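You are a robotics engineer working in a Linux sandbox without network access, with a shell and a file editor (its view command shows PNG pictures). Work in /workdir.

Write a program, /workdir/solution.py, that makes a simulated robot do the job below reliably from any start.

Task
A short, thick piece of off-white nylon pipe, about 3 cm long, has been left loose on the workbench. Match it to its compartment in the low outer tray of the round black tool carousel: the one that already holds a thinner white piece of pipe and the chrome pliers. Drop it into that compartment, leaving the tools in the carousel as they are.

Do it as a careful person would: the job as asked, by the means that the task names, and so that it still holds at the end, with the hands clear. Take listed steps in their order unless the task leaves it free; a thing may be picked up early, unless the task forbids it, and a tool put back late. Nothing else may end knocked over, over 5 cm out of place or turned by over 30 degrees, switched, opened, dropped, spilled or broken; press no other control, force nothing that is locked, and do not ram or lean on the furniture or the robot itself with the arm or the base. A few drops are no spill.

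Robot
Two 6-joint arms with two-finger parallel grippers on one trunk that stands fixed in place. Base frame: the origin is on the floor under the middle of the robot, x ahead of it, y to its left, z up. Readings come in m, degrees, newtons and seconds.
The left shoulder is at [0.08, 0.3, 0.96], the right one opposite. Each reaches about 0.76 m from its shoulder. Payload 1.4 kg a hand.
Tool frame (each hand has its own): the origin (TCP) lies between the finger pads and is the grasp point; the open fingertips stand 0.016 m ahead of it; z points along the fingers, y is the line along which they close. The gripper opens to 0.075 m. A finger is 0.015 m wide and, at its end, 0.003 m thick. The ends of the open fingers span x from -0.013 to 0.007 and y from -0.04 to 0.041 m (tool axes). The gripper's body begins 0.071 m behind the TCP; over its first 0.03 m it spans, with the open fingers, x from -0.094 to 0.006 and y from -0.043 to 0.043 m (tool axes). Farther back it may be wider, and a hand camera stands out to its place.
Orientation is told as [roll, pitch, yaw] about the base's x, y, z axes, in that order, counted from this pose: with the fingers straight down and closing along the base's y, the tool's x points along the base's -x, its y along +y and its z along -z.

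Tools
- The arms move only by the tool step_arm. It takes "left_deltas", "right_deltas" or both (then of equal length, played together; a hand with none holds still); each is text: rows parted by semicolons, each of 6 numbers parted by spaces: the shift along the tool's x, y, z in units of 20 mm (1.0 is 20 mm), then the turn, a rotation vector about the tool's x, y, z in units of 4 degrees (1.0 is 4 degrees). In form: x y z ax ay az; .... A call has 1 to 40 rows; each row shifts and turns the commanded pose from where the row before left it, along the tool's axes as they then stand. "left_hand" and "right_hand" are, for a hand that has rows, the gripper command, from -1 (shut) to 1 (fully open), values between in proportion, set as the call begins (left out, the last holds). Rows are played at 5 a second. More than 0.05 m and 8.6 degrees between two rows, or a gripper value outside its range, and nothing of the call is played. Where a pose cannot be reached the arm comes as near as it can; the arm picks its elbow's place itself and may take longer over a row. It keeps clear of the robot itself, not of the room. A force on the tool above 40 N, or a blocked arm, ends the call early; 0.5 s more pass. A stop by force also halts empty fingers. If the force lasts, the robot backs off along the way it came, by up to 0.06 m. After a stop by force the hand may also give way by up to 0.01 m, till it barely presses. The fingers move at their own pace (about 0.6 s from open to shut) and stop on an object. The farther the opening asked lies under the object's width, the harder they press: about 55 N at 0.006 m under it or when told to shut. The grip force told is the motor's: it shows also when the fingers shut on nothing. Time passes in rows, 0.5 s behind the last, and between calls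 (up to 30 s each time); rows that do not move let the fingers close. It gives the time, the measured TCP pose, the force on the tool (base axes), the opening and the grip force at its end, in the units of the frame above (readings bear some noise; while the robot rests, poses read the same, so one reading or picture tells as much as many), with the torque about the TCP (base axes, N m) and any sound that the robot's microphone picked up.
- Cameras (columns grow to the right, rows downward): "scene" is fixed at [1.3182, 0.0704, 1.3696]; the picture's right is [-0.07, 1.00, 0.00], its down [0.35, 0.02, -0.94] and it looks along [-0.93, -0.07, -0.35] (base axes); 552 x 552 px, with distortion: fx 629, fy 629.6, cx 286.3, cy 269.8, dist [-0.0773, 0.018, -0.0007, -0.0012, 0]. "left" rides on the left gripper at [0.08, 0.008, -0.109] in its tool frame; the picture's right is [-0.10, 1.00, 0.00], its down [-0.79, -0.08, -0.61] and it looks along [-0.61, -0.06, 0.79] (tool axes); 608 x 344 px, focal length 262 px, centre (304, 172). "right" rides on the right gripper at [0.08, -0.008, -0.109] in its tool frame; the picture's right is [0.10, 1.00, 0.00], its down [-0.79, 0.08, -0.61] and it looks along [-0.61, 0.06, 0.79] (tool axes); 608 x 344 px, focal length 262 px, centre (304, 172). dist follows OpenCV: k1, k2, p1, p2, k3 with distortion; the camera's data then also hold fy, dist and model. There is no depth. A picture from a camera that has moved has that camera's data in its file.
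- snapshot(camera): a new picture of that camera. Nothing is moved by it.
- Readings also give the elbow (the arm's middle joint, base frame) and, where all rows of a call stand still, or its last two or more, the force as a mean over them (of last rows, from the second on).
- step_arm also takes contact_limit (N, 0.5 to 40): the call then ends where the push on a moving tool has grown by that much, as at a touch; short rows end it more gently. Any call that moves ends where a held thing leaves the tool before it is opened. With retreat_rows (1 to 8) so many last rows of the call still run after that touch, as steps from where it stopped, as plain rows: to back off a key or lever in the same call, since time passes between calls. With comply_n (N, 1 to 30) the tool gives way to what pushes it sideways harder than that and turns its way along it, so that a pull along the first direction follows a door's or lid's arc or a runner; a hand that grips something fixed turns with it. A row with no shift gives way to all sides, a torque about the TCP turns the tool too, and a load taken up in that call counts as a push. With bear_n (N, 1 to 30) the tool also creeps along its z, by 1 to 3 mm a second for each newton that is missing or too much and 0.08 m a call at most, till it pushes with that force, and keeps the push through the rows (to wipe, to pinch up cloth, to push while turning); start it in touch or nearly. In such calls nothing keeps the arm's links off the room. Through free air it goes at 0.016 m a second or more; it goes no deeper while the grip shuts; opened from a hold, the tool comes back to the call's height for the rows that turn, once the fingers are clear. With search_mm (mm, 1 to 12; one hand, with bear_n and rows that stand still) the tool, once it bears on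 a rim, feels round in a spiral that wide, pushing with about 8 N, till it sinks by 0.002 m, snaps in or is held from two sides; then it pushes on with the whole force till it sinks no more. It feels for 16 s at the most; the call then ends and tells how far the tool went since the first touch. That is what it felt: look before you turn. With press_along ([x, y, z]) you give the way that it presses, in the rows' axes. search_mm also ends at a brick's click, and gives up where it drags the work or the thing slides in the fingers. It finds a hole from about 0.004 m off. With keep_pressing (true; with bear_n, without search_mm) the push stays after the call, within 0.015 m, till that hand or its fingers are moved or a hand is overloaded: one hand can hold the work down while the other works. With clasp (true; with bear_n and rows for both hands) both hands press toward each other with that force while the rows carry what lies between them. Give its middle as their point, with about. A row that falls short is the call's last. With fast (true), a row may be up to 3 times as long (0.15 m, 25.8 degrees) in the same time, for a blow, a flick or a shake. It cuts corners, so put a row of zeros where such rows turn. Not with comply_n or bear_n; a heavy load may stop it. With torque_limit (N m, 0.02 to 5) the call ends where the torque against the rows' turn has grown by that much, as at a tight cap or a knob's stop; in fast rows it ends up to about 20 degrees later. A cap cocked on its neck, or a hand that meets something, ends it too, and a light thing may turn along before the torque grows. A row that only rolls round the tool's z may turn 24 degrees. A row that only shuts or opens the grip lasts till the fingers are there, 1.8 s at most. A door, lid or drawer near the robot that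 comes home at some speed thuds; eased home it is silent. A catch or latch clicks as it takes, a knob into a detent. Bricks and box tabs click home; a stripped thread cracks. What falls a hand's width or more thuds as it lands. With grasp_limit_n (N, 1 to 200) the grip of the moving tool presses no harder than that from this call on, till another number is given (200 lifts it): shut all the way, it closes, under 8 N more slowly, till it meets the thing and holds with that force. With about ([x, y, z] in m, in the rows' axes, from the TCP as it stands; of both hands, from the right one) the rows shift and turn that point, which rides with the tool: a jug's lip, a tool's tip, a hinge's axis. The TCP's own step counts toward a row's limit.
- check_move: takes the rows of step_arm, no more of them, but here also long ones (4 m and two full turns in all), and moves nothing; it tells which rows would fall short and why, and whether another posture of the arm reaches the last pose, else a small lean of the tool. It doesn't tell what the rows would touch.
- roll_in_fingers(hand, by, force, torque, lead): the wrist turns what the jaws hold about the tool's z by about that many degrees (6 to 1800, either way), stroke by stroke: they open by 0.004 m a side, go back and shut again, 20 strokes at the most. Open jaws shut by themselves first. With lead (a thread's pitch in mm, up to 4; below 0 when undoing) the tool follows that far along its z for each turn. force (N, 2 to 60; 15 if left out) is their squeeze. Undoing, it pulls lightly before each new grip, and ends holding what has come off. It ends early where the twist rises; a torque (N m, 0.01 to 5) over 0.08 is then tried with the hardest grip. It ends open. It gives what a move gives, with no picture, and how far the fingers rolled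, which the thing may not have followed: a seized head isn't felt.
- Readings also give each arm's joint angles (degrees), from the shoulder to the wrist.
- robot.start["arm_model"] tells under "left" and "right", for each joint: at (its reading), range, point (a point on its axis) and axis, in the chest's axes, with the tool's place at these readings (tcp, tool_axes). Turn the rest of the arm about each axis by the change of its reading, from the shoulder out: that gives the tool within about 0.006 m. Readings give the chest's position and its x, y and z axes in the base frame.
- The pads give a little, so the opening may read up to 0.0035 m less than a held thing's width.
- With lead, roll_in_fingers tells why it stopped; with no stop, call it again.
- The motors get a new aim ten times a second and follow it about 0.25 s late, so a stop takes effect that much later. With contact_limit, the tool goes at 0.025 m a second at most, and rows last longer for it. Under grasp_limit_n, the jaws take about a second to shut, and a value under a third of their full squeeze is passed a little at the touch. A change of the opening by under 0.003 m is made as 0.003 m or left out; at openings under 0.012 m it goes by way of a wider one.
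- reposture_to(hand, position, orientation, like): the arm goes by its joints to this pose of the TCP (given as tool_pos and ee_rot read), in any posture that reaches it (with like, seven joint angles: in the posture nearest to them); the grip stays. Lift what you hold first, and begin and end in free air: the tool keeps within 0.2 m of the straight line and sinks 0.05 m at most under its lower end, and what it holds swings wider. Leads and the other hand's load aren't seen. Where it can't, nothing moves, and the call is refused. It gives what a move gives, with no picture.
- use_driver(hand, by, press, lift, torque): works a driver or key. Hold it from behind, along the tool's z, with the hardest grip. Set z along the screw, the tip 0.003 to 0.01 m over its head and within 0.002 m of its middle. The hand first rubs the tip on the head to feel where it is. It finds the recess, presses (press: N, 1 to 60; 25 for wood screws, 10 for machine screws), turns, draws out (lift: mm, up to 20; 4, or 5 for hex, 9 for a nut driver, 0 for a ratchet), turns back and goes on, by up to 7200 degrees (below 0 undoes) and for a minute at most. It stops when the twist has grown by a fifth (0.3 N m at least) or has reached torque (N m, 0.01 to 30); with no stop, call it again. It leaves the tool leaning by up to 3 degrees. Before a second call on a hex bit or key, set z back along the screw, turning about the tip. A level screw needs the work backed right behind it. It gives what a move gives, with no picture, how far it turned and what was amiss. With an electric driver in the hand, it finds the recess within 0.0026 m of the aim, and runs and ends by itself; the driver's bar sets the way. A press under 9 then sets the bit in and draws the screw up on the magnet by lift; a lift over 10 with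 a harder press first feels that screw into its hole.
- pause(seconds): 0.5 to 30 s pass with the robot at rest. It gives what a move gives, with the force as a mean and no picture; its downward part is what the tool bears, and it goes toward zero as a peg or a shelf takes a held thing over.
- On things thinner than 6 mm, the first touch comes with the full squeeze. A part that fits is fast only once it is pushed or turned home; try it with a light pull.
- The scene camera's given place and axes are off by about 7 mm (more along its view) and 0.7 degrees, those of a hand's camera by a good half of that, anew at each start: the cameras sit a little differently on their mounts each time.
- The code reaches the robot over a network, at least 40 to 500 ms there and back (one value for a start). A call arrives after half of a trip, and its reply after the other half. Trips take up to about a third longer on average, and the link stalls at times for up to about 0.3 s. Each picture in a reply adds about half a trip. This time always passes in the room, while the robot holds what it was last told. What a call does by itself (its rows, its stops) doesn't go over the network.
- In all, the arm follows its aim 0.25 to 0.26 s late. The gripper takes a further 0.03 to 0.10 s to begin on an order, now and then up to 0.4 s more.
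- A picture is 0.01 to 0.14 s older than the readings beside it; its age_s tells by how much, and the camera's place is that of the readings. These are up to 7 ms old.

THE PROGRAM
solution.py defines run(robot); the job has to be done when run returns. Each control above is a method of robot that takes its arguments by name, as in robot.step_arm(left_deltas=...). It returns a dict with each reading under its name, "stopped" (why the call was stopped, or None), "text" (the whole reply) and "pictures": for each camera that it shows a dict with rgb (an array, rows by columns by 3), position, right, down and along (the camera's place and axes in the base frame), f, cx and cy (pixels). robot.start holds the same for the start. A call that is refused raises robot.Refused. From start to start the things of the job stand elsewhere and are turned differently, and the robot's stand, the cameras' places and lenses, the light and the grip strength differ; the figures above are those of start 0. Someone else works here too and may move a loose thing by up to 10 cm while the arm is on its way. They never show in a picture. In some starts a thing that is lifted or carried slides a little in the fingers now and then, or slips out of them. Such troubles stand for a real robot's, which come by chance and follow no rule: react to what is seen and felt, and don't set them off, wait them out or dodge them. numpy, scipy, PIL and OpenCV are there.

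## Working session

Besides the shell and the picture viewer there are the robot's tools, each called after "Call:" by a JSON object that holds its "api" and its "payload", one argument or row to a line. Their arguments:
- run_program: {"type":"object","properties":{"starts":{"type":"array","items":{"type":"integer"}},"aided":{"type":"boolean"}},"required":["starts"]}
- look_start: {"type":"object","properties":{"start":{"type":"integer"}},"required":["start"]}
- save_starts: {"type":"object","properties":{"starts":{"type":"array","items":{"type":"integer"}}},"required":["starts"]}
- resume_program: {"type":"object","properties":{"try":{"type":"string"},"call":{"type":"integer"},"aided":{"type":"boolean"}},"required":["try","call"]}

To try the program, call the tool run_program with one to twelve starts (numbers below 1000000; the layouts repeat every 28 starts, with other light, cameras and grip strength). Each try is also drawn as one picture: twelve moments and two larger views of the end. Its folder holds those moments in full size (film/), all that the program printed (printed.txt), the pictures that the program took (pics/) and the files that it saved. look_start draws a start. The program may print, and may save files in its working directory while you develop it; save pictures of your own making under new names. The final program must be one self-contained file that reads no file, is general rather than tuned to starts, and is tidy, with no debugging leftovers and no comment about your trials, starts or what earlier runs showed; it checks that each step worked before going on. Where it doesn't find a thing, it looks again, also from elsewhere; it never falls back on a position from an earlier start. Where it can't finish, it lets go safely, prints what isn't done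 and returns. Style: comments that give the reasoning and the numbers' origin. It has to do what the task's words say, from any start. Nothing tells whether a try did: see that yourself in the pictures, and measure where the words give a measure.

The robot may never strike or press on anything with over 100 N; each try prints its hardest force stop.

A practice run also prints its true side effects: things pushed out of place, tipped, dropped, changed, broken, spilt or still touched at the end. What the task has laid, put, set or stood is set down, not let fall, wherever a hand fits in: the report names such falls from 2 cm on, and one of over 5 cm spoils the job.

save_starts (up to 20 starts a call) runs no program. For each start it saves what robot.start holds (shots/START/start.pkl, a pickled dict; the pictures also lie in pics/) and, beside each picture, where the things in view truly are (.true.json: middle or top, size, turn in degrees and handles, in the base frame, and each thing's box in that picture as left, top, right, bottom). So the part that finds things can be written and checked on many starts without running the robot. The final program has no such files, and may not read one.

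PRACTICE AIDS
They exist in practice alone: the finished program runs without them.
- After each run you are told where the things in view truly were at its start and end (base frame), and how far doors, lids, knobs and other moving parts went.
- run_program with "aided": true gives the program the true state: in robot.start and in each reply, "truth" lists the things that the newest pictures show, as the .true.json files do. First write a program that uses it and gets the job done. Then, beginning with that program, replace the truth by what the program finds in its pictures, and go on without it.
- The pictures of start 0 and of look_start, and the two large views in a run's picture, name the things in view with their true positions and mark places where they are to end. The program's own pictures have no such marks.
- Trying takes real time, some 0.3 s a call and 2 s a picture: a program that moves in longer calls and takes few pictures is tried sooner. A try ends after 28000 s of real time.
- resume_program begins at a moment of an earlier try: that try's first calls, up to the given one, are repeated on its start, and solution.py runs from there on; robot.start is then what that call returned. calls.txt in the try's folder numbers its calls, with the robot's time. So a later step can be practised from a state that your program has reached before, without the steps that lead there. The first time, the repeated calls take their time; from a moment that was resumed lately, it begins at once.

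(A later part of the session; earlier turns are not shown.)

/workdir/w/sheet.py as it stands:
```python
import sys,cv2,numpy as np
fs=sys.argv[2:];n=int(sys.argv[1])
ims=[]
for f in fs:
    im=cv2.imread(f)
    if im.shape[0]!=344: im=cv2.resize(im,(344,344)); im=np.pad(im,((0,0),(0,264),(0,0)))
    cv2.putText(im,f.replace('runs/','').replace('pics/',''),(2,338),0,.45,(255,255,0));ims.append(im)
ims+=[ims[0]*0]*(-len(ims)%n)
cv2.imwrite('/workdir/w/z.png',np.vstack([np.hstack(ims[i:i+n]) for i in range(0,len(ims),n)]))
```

Call:
{"api": "run_program", "payload": {
  "starts": [70012,70013,70014,70015,70016,70017,70018,70019]
}}

```text
start 70012: the program ran to its end; ended at 134 s after 58 calls; force stops 0; side effects: none; picture: runs/036_start70012/film.png
truly, at the start (base frame, m): thick nylon spacer middle [0.523, 0.114, 0.863], turned -59.0 degrees; carousel front pocket top [0.618, -0.057, 0.863], turned -145.0 degrees; tray power lead middle [0.712, 0.355, 0.921], turned to 0.0 degrees (shut 0.0, open -25.0); thin nylon spacer middle [0.593, -0.034, 0.875], turned -90.0 degrees; wedge gauge middle [0.619, 0.047, 0.882], turned -65.0 degrees; steel parts dish middle [0.7, -0.48, 0.871], turned -90.0 degrees; flux brush middle [0.678, 0.084, 0.969], turned 115.0 degrees; steel probe middle [0.635, -0.024, 0.947], turned 117.0 degrees; chrome flat-nose pliers middle [0.613, -0.006, 0.939], turned -87.0 degrees; wooden dowel middle [0.685, 0.075, 0.962], turned 114.0 degrees; flat-nose pliers handle middle [0.621, -0.006, 0.937], turned to -0.0 degrees (shut 0.0, open 28.0); rudder servo wheel middle [0.758, 0.393, 0.954], turned to 0.0 degrees (shut 0.0, open 45.0); thin hex key middle [0.772, 0.273, 0.851], turned -90.0 degrees; small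 steel hex key middle [0.759, 0.217, 0.866], turned -54.0 degrees; flat precision screwdriver middle [0.697, -0.076, 0.96], turned 115.0 degrees; medium steel hex key middle [0.763, 0.216, 0.867], turned -54.0 degrees
truly, at the end (base frame, m): thick nylon spacer middle [0.624, -0.07, 0.876], turned -75.0 degrees; carousel front pocket top [0.618, -0.057, 0.863], turned -145.0 degrees; vice jaw middle [0.38, -0.57, 0.92], slid to 0.0 (shut 0.0, open 0.08); tray power lead middle [0.712, 0.355, 0.921], turned to 0.0 degrees (shut 0.0, open -25.0); deck hatch plate middle [0.7, -0.31, 0.853], turned -90.0 degrees; steel parts dish middle [0.7, -0.48, 0.871], turned -90.0 degrees; rudder servo wheel middle [0.758, 0.393, 0.954], turned to 0.0 degrees (shut 0.0, open 45.0); notched glue spreader middle [0.667, 0.116, 0.899], turned -163.0 degrees
truly, parts that move: tray power lead turns from 0 (shut) to -25 (open) degrees: 0 at the start, 0 to 0 on the way, 0 at the end; flat-nose pliers handle turns from 0 (shut) to 28 (open) degrees: -0 at the start, -0 to -0 on the way, -0 at the end; rudder servo wheel turns from 0 (shut) to 45 (open) degrees: 0 at the start, 0 to 0 on the way, 0 at the end; tool carousel turns from 0 (shut) to 360 (open) degrees: 0 at the start, 0 to 0 on the way, 0 at the end; vice jaw slides from 0 (shut) to 80 (open) mm: 0 at the start, 0 to 0 on the way, 0 at the end
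Trying again: the pipe is no longer under the hand.
Done: the thick pipe is in the compartment with the thin pipe and the pliers.

start 70013: the program ran to its end; ended at 77 s after 33 calls; force stops 0; side effects: none; picture: runs/036_start70013/film.png
truly, at the start (base frame, m): thick nylon spacer middle [0.444, 0.163, 0.863], turned 11.0 degrees; carousel front pocket top [0.568, -0.107, 0.863], turned -145.0 degrees; deck hatch plate middle [0.65, -0.36, 0.853], turned -90.0 degrees; thin nylon spacer middle [0.543, -0.084, 0.875], turned -90.0 degrees; steel probe middle [0.585, -0.074, 0.947], turned 117.0 degrees; chrome flat-nose pliers middle [0.563, -0.056, 0.939], turned -87.0 degrees; flat-nose pliers handle middle [0.571, -0.056, 0.937], turned to -0.0 degrees (shut 0.0, open 28.0); flat precision screwdriver middle [0.647, -0.126, 0.96], turned 115.0 degrees; notched glue spreader middle [0.617, 0.066, 0.899], turned -163.0 degrees; round file middle [0.602, -0.055, 0.993], turned 115.0 degrees; steel parts dish middle [0.65, -0.53, 0.871], turned -90.0 degrees; thin hex key middle [0.722, 0.223, 0.851], turned -90.0 degrees; wedge gauge middle [0.569, -0.003, 0.882], turned -65.0 degrees; small steel hex key middle [0.709, 0.167, 0.866], turned -54.0 degrees; mini tube cutter middle [0.642, 0.042, 0.875], turned -65.0 degrees; medium steel hex key middle [0.713, 0.166, 0.867], turned -54.0 degrees
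truly, at the end (base frame, m): thick nylon spacer middle [0.575, -0.117, 0.876], turned 2.0 degrees; carousel front pocket top [0.568, -0.107, 0.863], turned -145.0 degrees; vice jaw middle [0.33, -0.62, 0.92], slid to 0.0 (shut 0.0, open 0.08); tray power lead middle [0.662, 0.305, 0.921], turned to 0.0 degrees (shut 0.0, open -25.0); deck hatch plate middle [0.65, -0.36, 0.853], turned -90.0 degrees; rudder servo wheel middle [0.708, 0.343, 0.954], turned to 0.0 degrees (shut 0.0, open 45.0); steel parts dish middle [0.65, -0.53, 0.871], turned -90.0 degrees; thin nylon spacer middle [0.543, -0.084, 0.875], turned -90.0 degrees; steel probe middle [0.586, -0.074, 0.947], turned 117.0 degrees; chrome flat-nose pliers middle [0.563, -0.056, 0.939], turned -87.0 degrees; plane servo wheel middle [0.732, 0.357, 0.953], turned to -0.0 degrees (shut 0.0, open 45.0); flat-nose pliers handle middle [0.571, -0.056, 0.937], turned to -0.0 degrees (shut 0.0, open 28.0); flat precision screwdriver middle [0.647, -0.126, 0.96], turned 115.0 degrees; round file middle [0.602, -0.055, 0.993], turned 115.0 degrees; submarine drive tray middle [0.743, 0.412, 0.912], turned -90.0 degrees; rudder push rod middle [0.746, 0.484, 0.959], slid to -0.0 (shut 0.0, open 0.007)
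truly, parts that move: flat-nose pliers handle turns from 0 (shut) to 28 (open) degrees: -0 at the start, -0 to -0 on the way, -0 at the end; tool carousel turns from 0 (shut) to 360 (open) degrees: 0 at the start, -0.1 to 0 on the way, -0.1 at the end; tray power lead turns from 0 (shut) to -25 (open) degrees: 0 at the start, 0 to 0 on the way, 0 at the end; rudder servo wheel turns from 0 (shut) to 45 (open) degrees: 0 at the start, 0 to 0 on the way, 0 at the end; plane servo wheel turns from 0 (shut) to 45 (open) degrees: -0 at the start, -0 to -0 on the way, -0 at the end; rudder push rod slides from 0 (shut) to 7 (open) mm: -0 at the start, -0 to -0 on the way, -0 at the end; vice jaw slides from 0 (shut) to 80 (open) mm: 0 at the start, 0 to 0 on the way, 0 at the end
Done: the thick pipe is in the compartment with the thin pipe and the pliers.

start 70014: the program ran to its end; ended at 138 s after 58 calls; force stops 0; side effects: none; picture: runs/036_start70014/film.png
truly, at the start (base frame, m): thick nylon spacer middle [0.609, 0.18, 0.863], turned -52.0 degrees; carousel front pocket top [0.668, -0.107, 0.863], turned -145.0 degrees; thin nylon spacer middle [0.643, -0.084, 0.875], turned -90.0 degrees; chrome flat-nose pliers middle [0.663, -0.056, 0.939], turned -87.0 degrees; tray power lead middle [0.762, 0.305, 0.921], turned to 0.0 degrees (shut 0.0, open -25.0); steel probe middle [0.685, -0.074, 0.947], turned 117.0 degrees; flat-nose pliers handle middle [0.671, -0.056, 0.937], turned to -0.0 degrees (shut 0.0, open 28.0); notched glue spreader middle [0.717, 0.066, 0.899], turned -163.0 degrees; flat precision screwdriver middle [0.747, -0.126, 0.96], turned 115.0 degrees; round file middle [0.702, -0.055, 0.993], turned 115.0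 degrees; wedge gauge middle [0.669, -0.003, 0.882], turned -65.0 degrees; rudder servo wheel middle [0.808, 0.343, 0.954], turned to 0.0 degrees (shut 0.0, open 45.0); steel parts dish middle [0.75, -0.53, 0.871], turned -90.0 degrees; tool carousel middle [0.75, -0.05, 0.894], turned to 0.0 degrees (shut 0.0, open 360.0); flux brush middle [0.728, 0.034, 0.969], turned 115.0 degrees; wooden dowel middle [0.735, 0.025, 0.962], turned 114.0 degrees
truly, at the end (base frame, m): thick nylon spacer middle [0.674, -0.116, 0.876], turned -57.0 degrees; carousel front pocket top [0.668, -0.107, 0.863], turned -145.0 degrees; vice screw bar middle [0.355, -0.62, 0.896], turned to 0.0 degrees (shut 0.0, open 200.0); vice jaw middle [0.43, -0.62, 0.92], slid to 0.0 (shut 0.0, open 0.08)
truly, parts that move: tray power lead turns from 0 (shut) to -25 (open) degrees: 0 at the start, 0 to 0 on the way, 0 at the end; flat-nose pliers handle turns from 0 (shut) to 28 (open) degrees: -0 at the start, -0 to -0 on the way, -0 at the end; rudder servo wheel turns from 0 (shut) to 45 (open) degrees: 0 at the start, 0 to 0 on the way, 0 at the end; tool carousel turns from 0 (shut) to 360 (open) degrees: 0 at the start, 0 to 0 on the way, 0 at the end; plane servo wheel turns from 0 (shut) to 45 (open) degrees: -0 at the start, -0 to -0 on the way, -0 at the end; vice jaw slides from 0 (shut) to 80 (open) mm: 0 at the start, 0 to 0 on the way, 0 at the end; vice screw bar turns from 0 (shut) to 200 (open) degrees: 0 at the start, 0 to 0 on the way, 0 at the end
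Trying again: the pipe is no longer under the hand.
Done: the thick pipe is in the compartment with the thin pipe and the pliers.

start 70015: the program ran to its end; ended at 78 s after 32 calls; force stops 0; side effects: none; picture: runs/036_start70015/film.png
truly, at the start (base frame, m): thick nylon spacer middle [0.57, -0.046, 0.863], turned 116.0 degrees; carousel front pocket top [0.668, -0.157, 0.863], turned -145.0 degrees; thin nylon spacer middle [0.643, -0.134, 0.875], turned -90.0 degrees; chrome flat-nose pliers middle [0.663, -0.106, 0.939], turned -87.0 degrees; flat-nose pliers handle middle [0.671, -0.106, 0.937], turned to -0.0 degrees (shut 0.0, open 28.0); steel probe middle [0.685, -0.124, 0.947], turned 117.0 degrees; deck hatch plate middle [0.75, -0.41, 0.853], turned -90.0 degrees; wedge gauge middle [0.669, -0.053, 0.882], turned -65.0 degrees; round file middle [0.702, -0.105, 0.993], turned 115.0 degrees; flat precision screwdriver middle [0.747, -0.176, 0.96], turned 115.0 degrees; tool carousel middle [0.75, -0.1, 0.894], turned to 0.0 degrees (shut 0.0, open 360.0); hull end cap middle [0.735, 0.55, 0.858], turned -90.0 degrees; notched glue spreader middle [0.717, 0.016, 0.899], turned -163.0 degrees; detail brush middle [0.732, -0.054, 0.997], turned 115.0 degrees; cross precision screwdriver middle [0.805, -0.153, 0.96], turned 116.0 degrees; wooden dowel middle [0.735, -0.025, 0.962], turned 114.0 degrees
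truly, at the end (base frame, m): thick nylon spacer middle [0.678, -0.169, 0.876], turned 132.0 degrees; carousel front pocket top [0.668, -0.157, 0.863], turned -145.0 degrees; vice screw bar middle [0.355, -0.67, 0.896], turned to 0.0 degrees (shut 0.0, open 200.0); vice jaw middle [0.43, -0.67, 0.92], slid to 0.0 (shut 0.0, open 0.08); thin nylon spacer middle [0.643, -0.134, 0.875], turned -90.0 degrees; chrome flat-nose pliers middle [0.663, -0.106, 0.939], turned -87.0 degrees; steel probe middle [0.685, -0.124, 0.947], turned 117.0 degrees; flat-nose pliers handle middle [0.671, -0.106, 0.937], turned to -0.0 degrees (shut 0.0, open 28.0)
truly, parts that move: flat-nose pliers handle turns from 0 (shut) to 28 (open) degrees: -0 at the start, -0 to -0 on the way, -0 at the end; tool carousel turns from 0 (shut) to 360 (open) degrees: 0 at the start, 0 to 0 on the way, 0 at the end; tray power lead turns from 0 (shut) to -25 (open) degrees: 0 at the start, 0 to 0 on the way, 0 at the end; vice screw bar turns from 0 (shut) to 200 (open) degrees: 0 at the start, 0 to 0 on the way, 0 at the end; vice jaw slides from 0 (shut) to 80 (open) mm: 0 at the start, 0 to 0 on the way, 0 at the end
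Done: the thick pipe is in the compartment with the thin pipe and the pliers.

start 70016: the program ran to its end; ended at 82 s after 32 calls; force stops 0; side effects: none; picture: runs/036_start70016/film.png
truly, at the start (base frame, m): thick nylon spacer middle [0.378, 0.162, 0.863], turned 108.0 degrees; carousel front pocket top [0.568, -0.057, 0.863], turned -145.0 degrees; deck hatch plate middle [0.65, -0.31, 0.853], turned -90.0 degrees; tray power lead middle [0.662, 0.355, 0.921], turned to 0.0 degrees (shut 0.0, open -25.0); vice jaw middle [0.33, -0.57, 0.92], slid to 0.0 (shut 0.0, open 0.08); wedge gauge middle [0.569, 0.047, 0.882], turned -65.0 degrees; thin nylon spacer middle [0.543, -0.034, 0.875], turned -90.0 degrees; steel parts dish middle [0.65, -0.48, 0.871], turned -90.0 degrees; mini tube cutter middle [0.642, 0.092, 0.875], turned -65.0 degrees; flux brush middle [0.628, 0.084, 0.969], turned 115.0 degrees; thin hex key middle [0.722, 0.273, 0.851], turned -90.0 degrees; rudder servo wheel middle [0.708, 0.393, 0.954], turned to 0.0 degrees (shut 0.0, open 45.0); small steel hex key middle [0.709, 0.217, 0.866], turned -54.0 degrees; wooden dowel middle [0.635, 0.075, 0.962], turned 114.0 degrees; medium steel hex key middle [0.713, 0.216, 0.867], turned -54.0 degrees; steel probe middle [0.585, -0.024, 0.947], turned 117.0 degrees
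truly, at the end (base frame, m): thick nylon spacer middle [0.576, -0.066, 0.876], turned 95.0 degrees; carousel front pocket top [0.568, -0.057, 0.863], turned -145.0 degrees; vice jaw middle [0.33, -0.57, 0.92], slid to 0.0 (shut 0.0, open 0.08); tray power lead middle [0.662, 0.355, 0.921], turned to 0.0 degrees (shut 0.0, open -25.0); deck hatch plate middle [0.65, -0.31, 0.853], turned -90.0 degrees; steel parts dish middle [0.65, -0.48, 0.871], turned -90.0 degrees; rudder servo wheel middle [0.708, 0.393, 0.954], turned to 0.0 degrees (shut 0.0, open 45.0); notched glue spreader middle [0.617, 0.116, 0.899], turned -163.0 degrees; plane servo wheel middle [0.732, 0.407, 0.953], turned to -0.0 degrees (shut 0.0, open 45.0); flux brush middle [0.628, 0.084, 0.969], turned 115.0 degrees; thin nylon spacer middle [0.543, -0.034, 0.875], turned -90.0 degrees; wedge gauge middle [0.569, 0.047, 0.882], turned -65.0 degrees; wooden dowel middle [0.635, 0.075, 0.962], turned 114.0 degrees; steel probe middle [0.585, -0.024, 0.947], turned 117.0 degrees; hull end cap middle [0.635, 0.65, 0.858], turned -90.0 degrees; submarine drive tray middle [0.743, 0.462, 0.912], turned -90.0 degrees
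truly, parts that move: tray power lead turns from 0 (shut) to -25 (open) degrees: 0 at the start, 0 to 0 on the way, 0 at the end; vice jaw slides from 0 (shut) to 80 (open) mm: 0 at the start, 0 to 0 on the way, 0 at the end; rudder servo wheel turns from 0 (shut) to 45 (open) degrees: 0 at the start, 0 to 0 on the way, 0 at the end; flat-nose pliers handle turns from 0 (shut) to 28 (open) degrees: -0 at the start, -0 to -0 on the way, -0 at the end; tool carousel turns from 0 (shut) to 360 (open) degrees: 0 at the start, 0 to 0 on the way, 0 at the end; plane servo wheel turns from 0 (shut) to 45 (open) degrees: -0 at the start, -0 to -0 on the way, -0 at the end
Done: the thick pipe is in the compartment with the thin pipe and the pliers.

start 70017: the program ran to its end; ended at 85 s after 36 calls; force stops 0; side effects: none; picture: runs/036_start70017/film.png
truly, at the start (base frame, m): thick nylon spacer middle [0.361, 0.083, 0.863], turned 122.0 degrees; carousel front pocket top [0.568, -0.157, 0.863], turned -145.0 degrees; thin nylon spacer middle [0.543, -0.134, 0.875], turned -90.0 degrees; chrome flat-nose pliers middle [0.563, -0.106, 0.939], turned -87.0 degrees; flat-nose pliers handle middle [0.571, -0.106, 0.937], turned to -0.0 degrees (shut 0.0, open 28.0); tray power lead middle [0.662, 0.255, 0.921], turned to 0.0 degrees (shut 0.0, open -25.0); round file middle [0.602, -0.105, 0.993], turned 115.0 degrees; wedge gauge middle [0.569, -0.053, 0.882], turned -65.0 degrees; rudder servo wheel middle [0.708, 0.293, 0.954], turned to 0.0 degrees (shut 0.0, open 45.0); tool carousel middle [0.65, -0.1, 0.894], turned to 0.0 degrees (shut 0.0, open 360.0); plane servo wheel middle [0.732, 0.307, 0.953], turned to -0.0 degrees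 (shut 0.0, open 45.0); hull end cap middle [0.635, 0.55, 0.858], turned -90.0 degrees; submarine drive tray middle [0.743, 0.362, 0.912], turned -90.0 degrees; notched glue spreader middle [0.617, 0.016, 0.899], turned -163.0 degrees; detail brush middle [0.632, -0.054, 0.997], turned 115.0 degrees; small steel hex key middle [0.709, 0.117, 0.866], turned -54.0 degrees
truly, at the end (base frame, m): thick nylon spacer middle [0.572, -0.173, 0.876], turned 112.0 degrees; carousel front pocket top [0.568, -0.157, 0.863], turned -145.0 degrees; vice jaw middle [0.33, -0.67, 0.92], slid to 0.0 (shut 0.0, open 0.08); vice screw bar middle [0.255, -0.67, 0.896], turned to 0.0 degrees (shut 0.0, open 200.0); thin nylon spacer middle [0.543, -0.134, 0.875], turned -90.0 degrees; deck hatch plate middle [0.65, -0.41, 0.853], turned -90.0 degrees; chrome flat-nose pliers middle [0.563, -0.106, 0.939], turned -87.0 degrees; tray power lead middle [0.662, 0.255, 0.921], turned to 0.0 degrees (shut 0.0, open -25.0); flat-nose pliers handle middle [0.571, -0.106, 0.937], turned to -0.0 degrees (shut 0.0, open 28.0); round file middle [0.602, -0.105, 0.993], turned 115.0 degrees; hull end cap middle [0.635, 0.55, 0.858], turned -90.0 degrees; rudder servo wheel middle [0.708, 0.293, 0.954], turned to 0.0 degrees (shut 0.0, open 45.0); steel parts dish middle [0.65, -0.58, 0.871], turned -90.0 degrees; plane servo wheel middle [0.732, 0.307, 0.953], turned to -0.0 degrees (shut 0.0, open 45.0); rudder push rod middle [0.746, 0.434, 0.959], slid to -0.0 (shut 0.0, open 0.007); submarine drive tray middle [0.743, 0.362, 0.912], turned -90.0 degrees
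truly, parts that move: flat-nose pliers handle turns from 0 (shut) to 28 (open) degrees: -0 at the start, -0 to -0 on the way, -0 at the end; tray power lead turns from 0 (shut) to -25 (open) degrees: 0 at the start, 0 to 0 on the way, 0 at the end; rudder servo wheel turns from 0 (shut) to 45 (open) degrees: 0 at the start, 0 to 0 on the way, 0 at the end; tool carousel turns from 0 (shut) to 360 (open) degrees: 0 at the start, 0 to 0 on the way, 0 at the end; plane servo wheel turns from 0 (shut) to 45 (open) degrees: -0 at the start, -0 to -0 on the way, -0 at the end; rudder push rod slides from 0 (shut) to 7 (open) mm: -0 at the start, -0 to -0 on the way, -0 at the end; vice jaw slides from 0 (shut) to 80 (open) mm: 0 at the start, 0 to 0 on the way, 0 at the end; vice screw bar turns from 0 (shut) to 200 (open) degrees: 0 at the start, 0 to 0 on the way, 0 at the end
Done: the thick pipe is in the compartment with the thin pipe and the pliers.

start 70018: the program ran to its end; ended at 76 s after 33 calls; force stops 0; side effects: none; picture: runs/036_start70018/film.png
truly, at the start (base frame, m): thick nylon spacer middle [0.449, 0.098, 0.863], turned 95.0 degrees; carousel front pocket top [0.618, -0.107, 0.863], turned -145.0 degrees; thin nylon spacer middle [0.593, -0.084, 0.875], turned -90.0 degrees; deck hatch plate middle [0.7, -0.36, 0.853], turned -90.0 degrees; tray power lead middle [0.712, 0.305, 0.921], turned to 0.0 degrees (shut 0.0, open -25.0); chrome flat-nose pliers middle [0.613, -0.056, 0.939], turned -87.0 degrees; steel probe middle [0.635, -0.074, 0.947], turned 117.0 degrees; flat-nose pliers handle middle [0.621, -0.056, 0.937], turned to -0.0 degrees (shut 0.0, open 28.0); flat precision screwdriver middle [0.697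, -0.126, 0.96], turned 115.0 degrees; round file middle [0.652, -0.055, 0.993], turned 115.0 degrees; rudder servo wheel middle [0.758, 0.343, 0.954], turned to 0.0 degrees (shut 0.0, open 45.0); wedge gauge middle [0.619, -0.003, 0.882], turned -65.0 degrees; steel parts dish middle [0.7, -0.53, 0.871], turned -90.0 degrees; thin hex key middle [0.772, 0.223, 0.851], turned -90.0 degrees; tool carousel middle [0.7, -0.05, 0.894], turned to 0.0 degrees (shut 0.0, open 360.0); small steel hex key middle [0.759, 0.167, 0.866], turned -54.0 degrees
truly, at the end (base frame, m): thick nylon spacer middle [0.627, -0.117, 0.876], turned 93.0 degrees; carousel front pocket top [0.618, -0.107, 0.863], turned -145.0 degrees; vice jaw middle [0.38, -0.62, 0.92], slid to 0.0 (shut 0.0, open 0.08); tray power lead middle [0.712, 0.305, 0.921], turned to 0.0 degrees (shut 0.0, open -25.0); deck hatch plate middle [0.7, -0.36, 0.853], turned -90.0 degrees; thin nylon spacer middle [0.593, -0.084, 0.875], turned -90.0 degrees; steel parts dish middle [0.7, -0.53, 0.871], turned -90.0 degrees; rudder servo wheel middle [0.758, 0.343, 0.954], turned to 0.0 degrees (shut 0.0, open 45.0); steel probe middle [0.635, -0.074, 0.947], turned 117.0 degrees; chrome flat-nose pliers middle [0.613, -0.056, 0.939], turned -87.0 degrees; flat-nose pliers handle middle [0.621, -0.056, 0.937], turned to -0.0 degrees (shut 0.0, open 28.0); hull end cap middle [0.685, 0.6, 0.858], turned -90.0 degrees
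truly, parts that move: tray power lead turns from 0 (shut) to -25 (open) degrees: 0 at the start, 0 to 0 on the way, 0 at the end; flat-nose pliers handle turns from 0 (shut) to 28 (open) degrees: -0 at the start, -0 to -0 on the way, -0 at the end; rudder servo wheel turns from 0 (shut) to 45 (open) degrees: 0 at the start, 0 to 0 on the way, 0 at the end; tool carousel turns from 0 (shut) to 360 (open) degrees: 0 at the start, 0 to 0 on the way, 0 at the end; vice jaw slides from 0 (shut) to 80 (open) mm: 0 at the start, 0 to 0 on the way, 0 at the end
Done: the thick pipe is in the compartment with the thin pipe and the pliers.

start 70019: the program ran to its end; ended at 116 s after 49 calls; force stops 0; side effects: none; picture: runs/036_start70019/film.png
truly, at the start (base frame, m): thick nylon spacer middle [0.554, 0.182, 0.863], turned 14.0 degrees; carousel front pocket top [0.568, -0.107, 0.863], turned -145.0 degrees; thin nylon spacer middle [0.543, -0.084, 0.875], turned -90.0 degrees; deck hatch plate middle [0.65, -0.36, 0.853], turned -90.0 degrees; tray power lead middle [0.662, 0.305, 0.921], turned to 0.0 degrees (shut 0.0, open -25.0); steel probe middle [0.585, -0.074, 0.947], turned 117.0 degrees; chrome flat-nose pliers middle [0.563, -0.056, 0.939], turned -87.0 degrees; flat-nose pliers handle middle [0.571, -0.056, 0.937], turned to -0.0 degrees (shut 0.0, open 28.0); flat precision screwdriver middle [0.647, -0.126, 0.96], turned 115.0 degrees; notched glue spreader middle [0.617, 0.066, 0.899], turned -163.0 degrees; round file middle [0.602, -0.055, 0.993], turned 115.0 degrees; thin hex key middle [0.722, 0.223, 0.851], turned -90.0 degrees; wedge gauge middle [0.569, -0.003, 0.882], turned -65.0 degrees; steel parts dish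 middle [0.65, -0.53, 0.871], turned -90.0 degrees; small steel hex key middle [0.709, 0.167, 0.866], turned -54.0 degrees; mini tube cutter middle [0.642, 0.042, 0.875], turned -65.0 degrees
truly, at the end (base frame, m): thick nylon spacer middle [0.577, -0.118, 0.876], turned -6.0 degrees; carousel front pocket top [0.568, -0.107, 0.863], turned -145.0 degrees; vice jaw middle [0.33, -0.62, 0.92], slid to 0.0 (shut 0.0, open 0.08); vice screw bar middle [0.255, -0.62, 0.896], turned to 0.0 degrees (shut 0.0, open 200.0); tray power lead middle [0.662, 0.305, 0.921], turned to 0.0 degrees (shut 0.0, open -25.0); deck hatch plate middle [0.65, -0.36, 0.853], turned -90.0 degrees; steel parts dish middle [0.65, -0.53, 0.871], turned -90.0 degrees; thin nylon spacer middle [0.543, -0.084, 0.875], turned -90.0 degrees; steel probe middle [0.585, -0.074, 0.947], turned 117.0 degrees; chrome flat-nose pliers middle [0.563, -0.056, 0.939], turned -87.0 degrees; flat-nose pliers handle middle [0.571, -0.056, 0.937], turned to -0.0 degrees (shut 0.0, open 28.0); flat precision screwdriver middle [0.647, -0.126, 0.96], turned 115.0 degrees; round file middle [0.602, -0.055, 0.993], turned 115.0 degrees; submarine drive tray middle [0.743, 0.412, 0.912], turned -90.0 degrees; notched glue spreader middle [0.617, 0.066, 0.899], turned -163.0 degrees
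truly, parts that move: tray power lead turns from 0 (shut) to -25 (open) degrees: 0 at the start, 0 to 0 on the way, 0 at the end; flat-nose pliers handle turns from 0 (shut) to 28 (open) degrees: -0 at the start, -0 to -0 on the way, -0 at the end; tool carousel turns from 0 (shut) to 360 (open) degrees: 0 at the start, 0 to 0 on the way, 0 at the end; rudder servo wheel turns from 0 (shut) to 45 (open) degrees: 0 at the start, 0 to 0 on the way, 0 at the end; plane servo wheel turns from 0 (shut) to 45 (open) degrees: -0 at the start, -0 to -0 on the way, -0 at the end; rudder push rod slides from 0 (shut) to 7 (open) mm: -0 at the start, -0 to -0 on the way, -0 at the end; vice jaw slides from 0 (shut) to 80 (open) mm: 0 at the start, 0 to 0 on the way, 0 at the end; vice screw bar turns from 0 (shut) to 200 (open) degrees: 0 at the start, 0 to 0 on the way, 0 at the end
Done: the thick pipe is in the compartment with the thin pipe and the pliers.
```

```bash
cd /workdir && F=""; for d in 035_start70000 035_start70009 035_start70010 036_start70012 036_start70014; do F="$F $(ls runs/$d/pics/*.png | sed -n 11,13p)"; done; python w/sheet.py 3 $F
```

```text
(no output)
```

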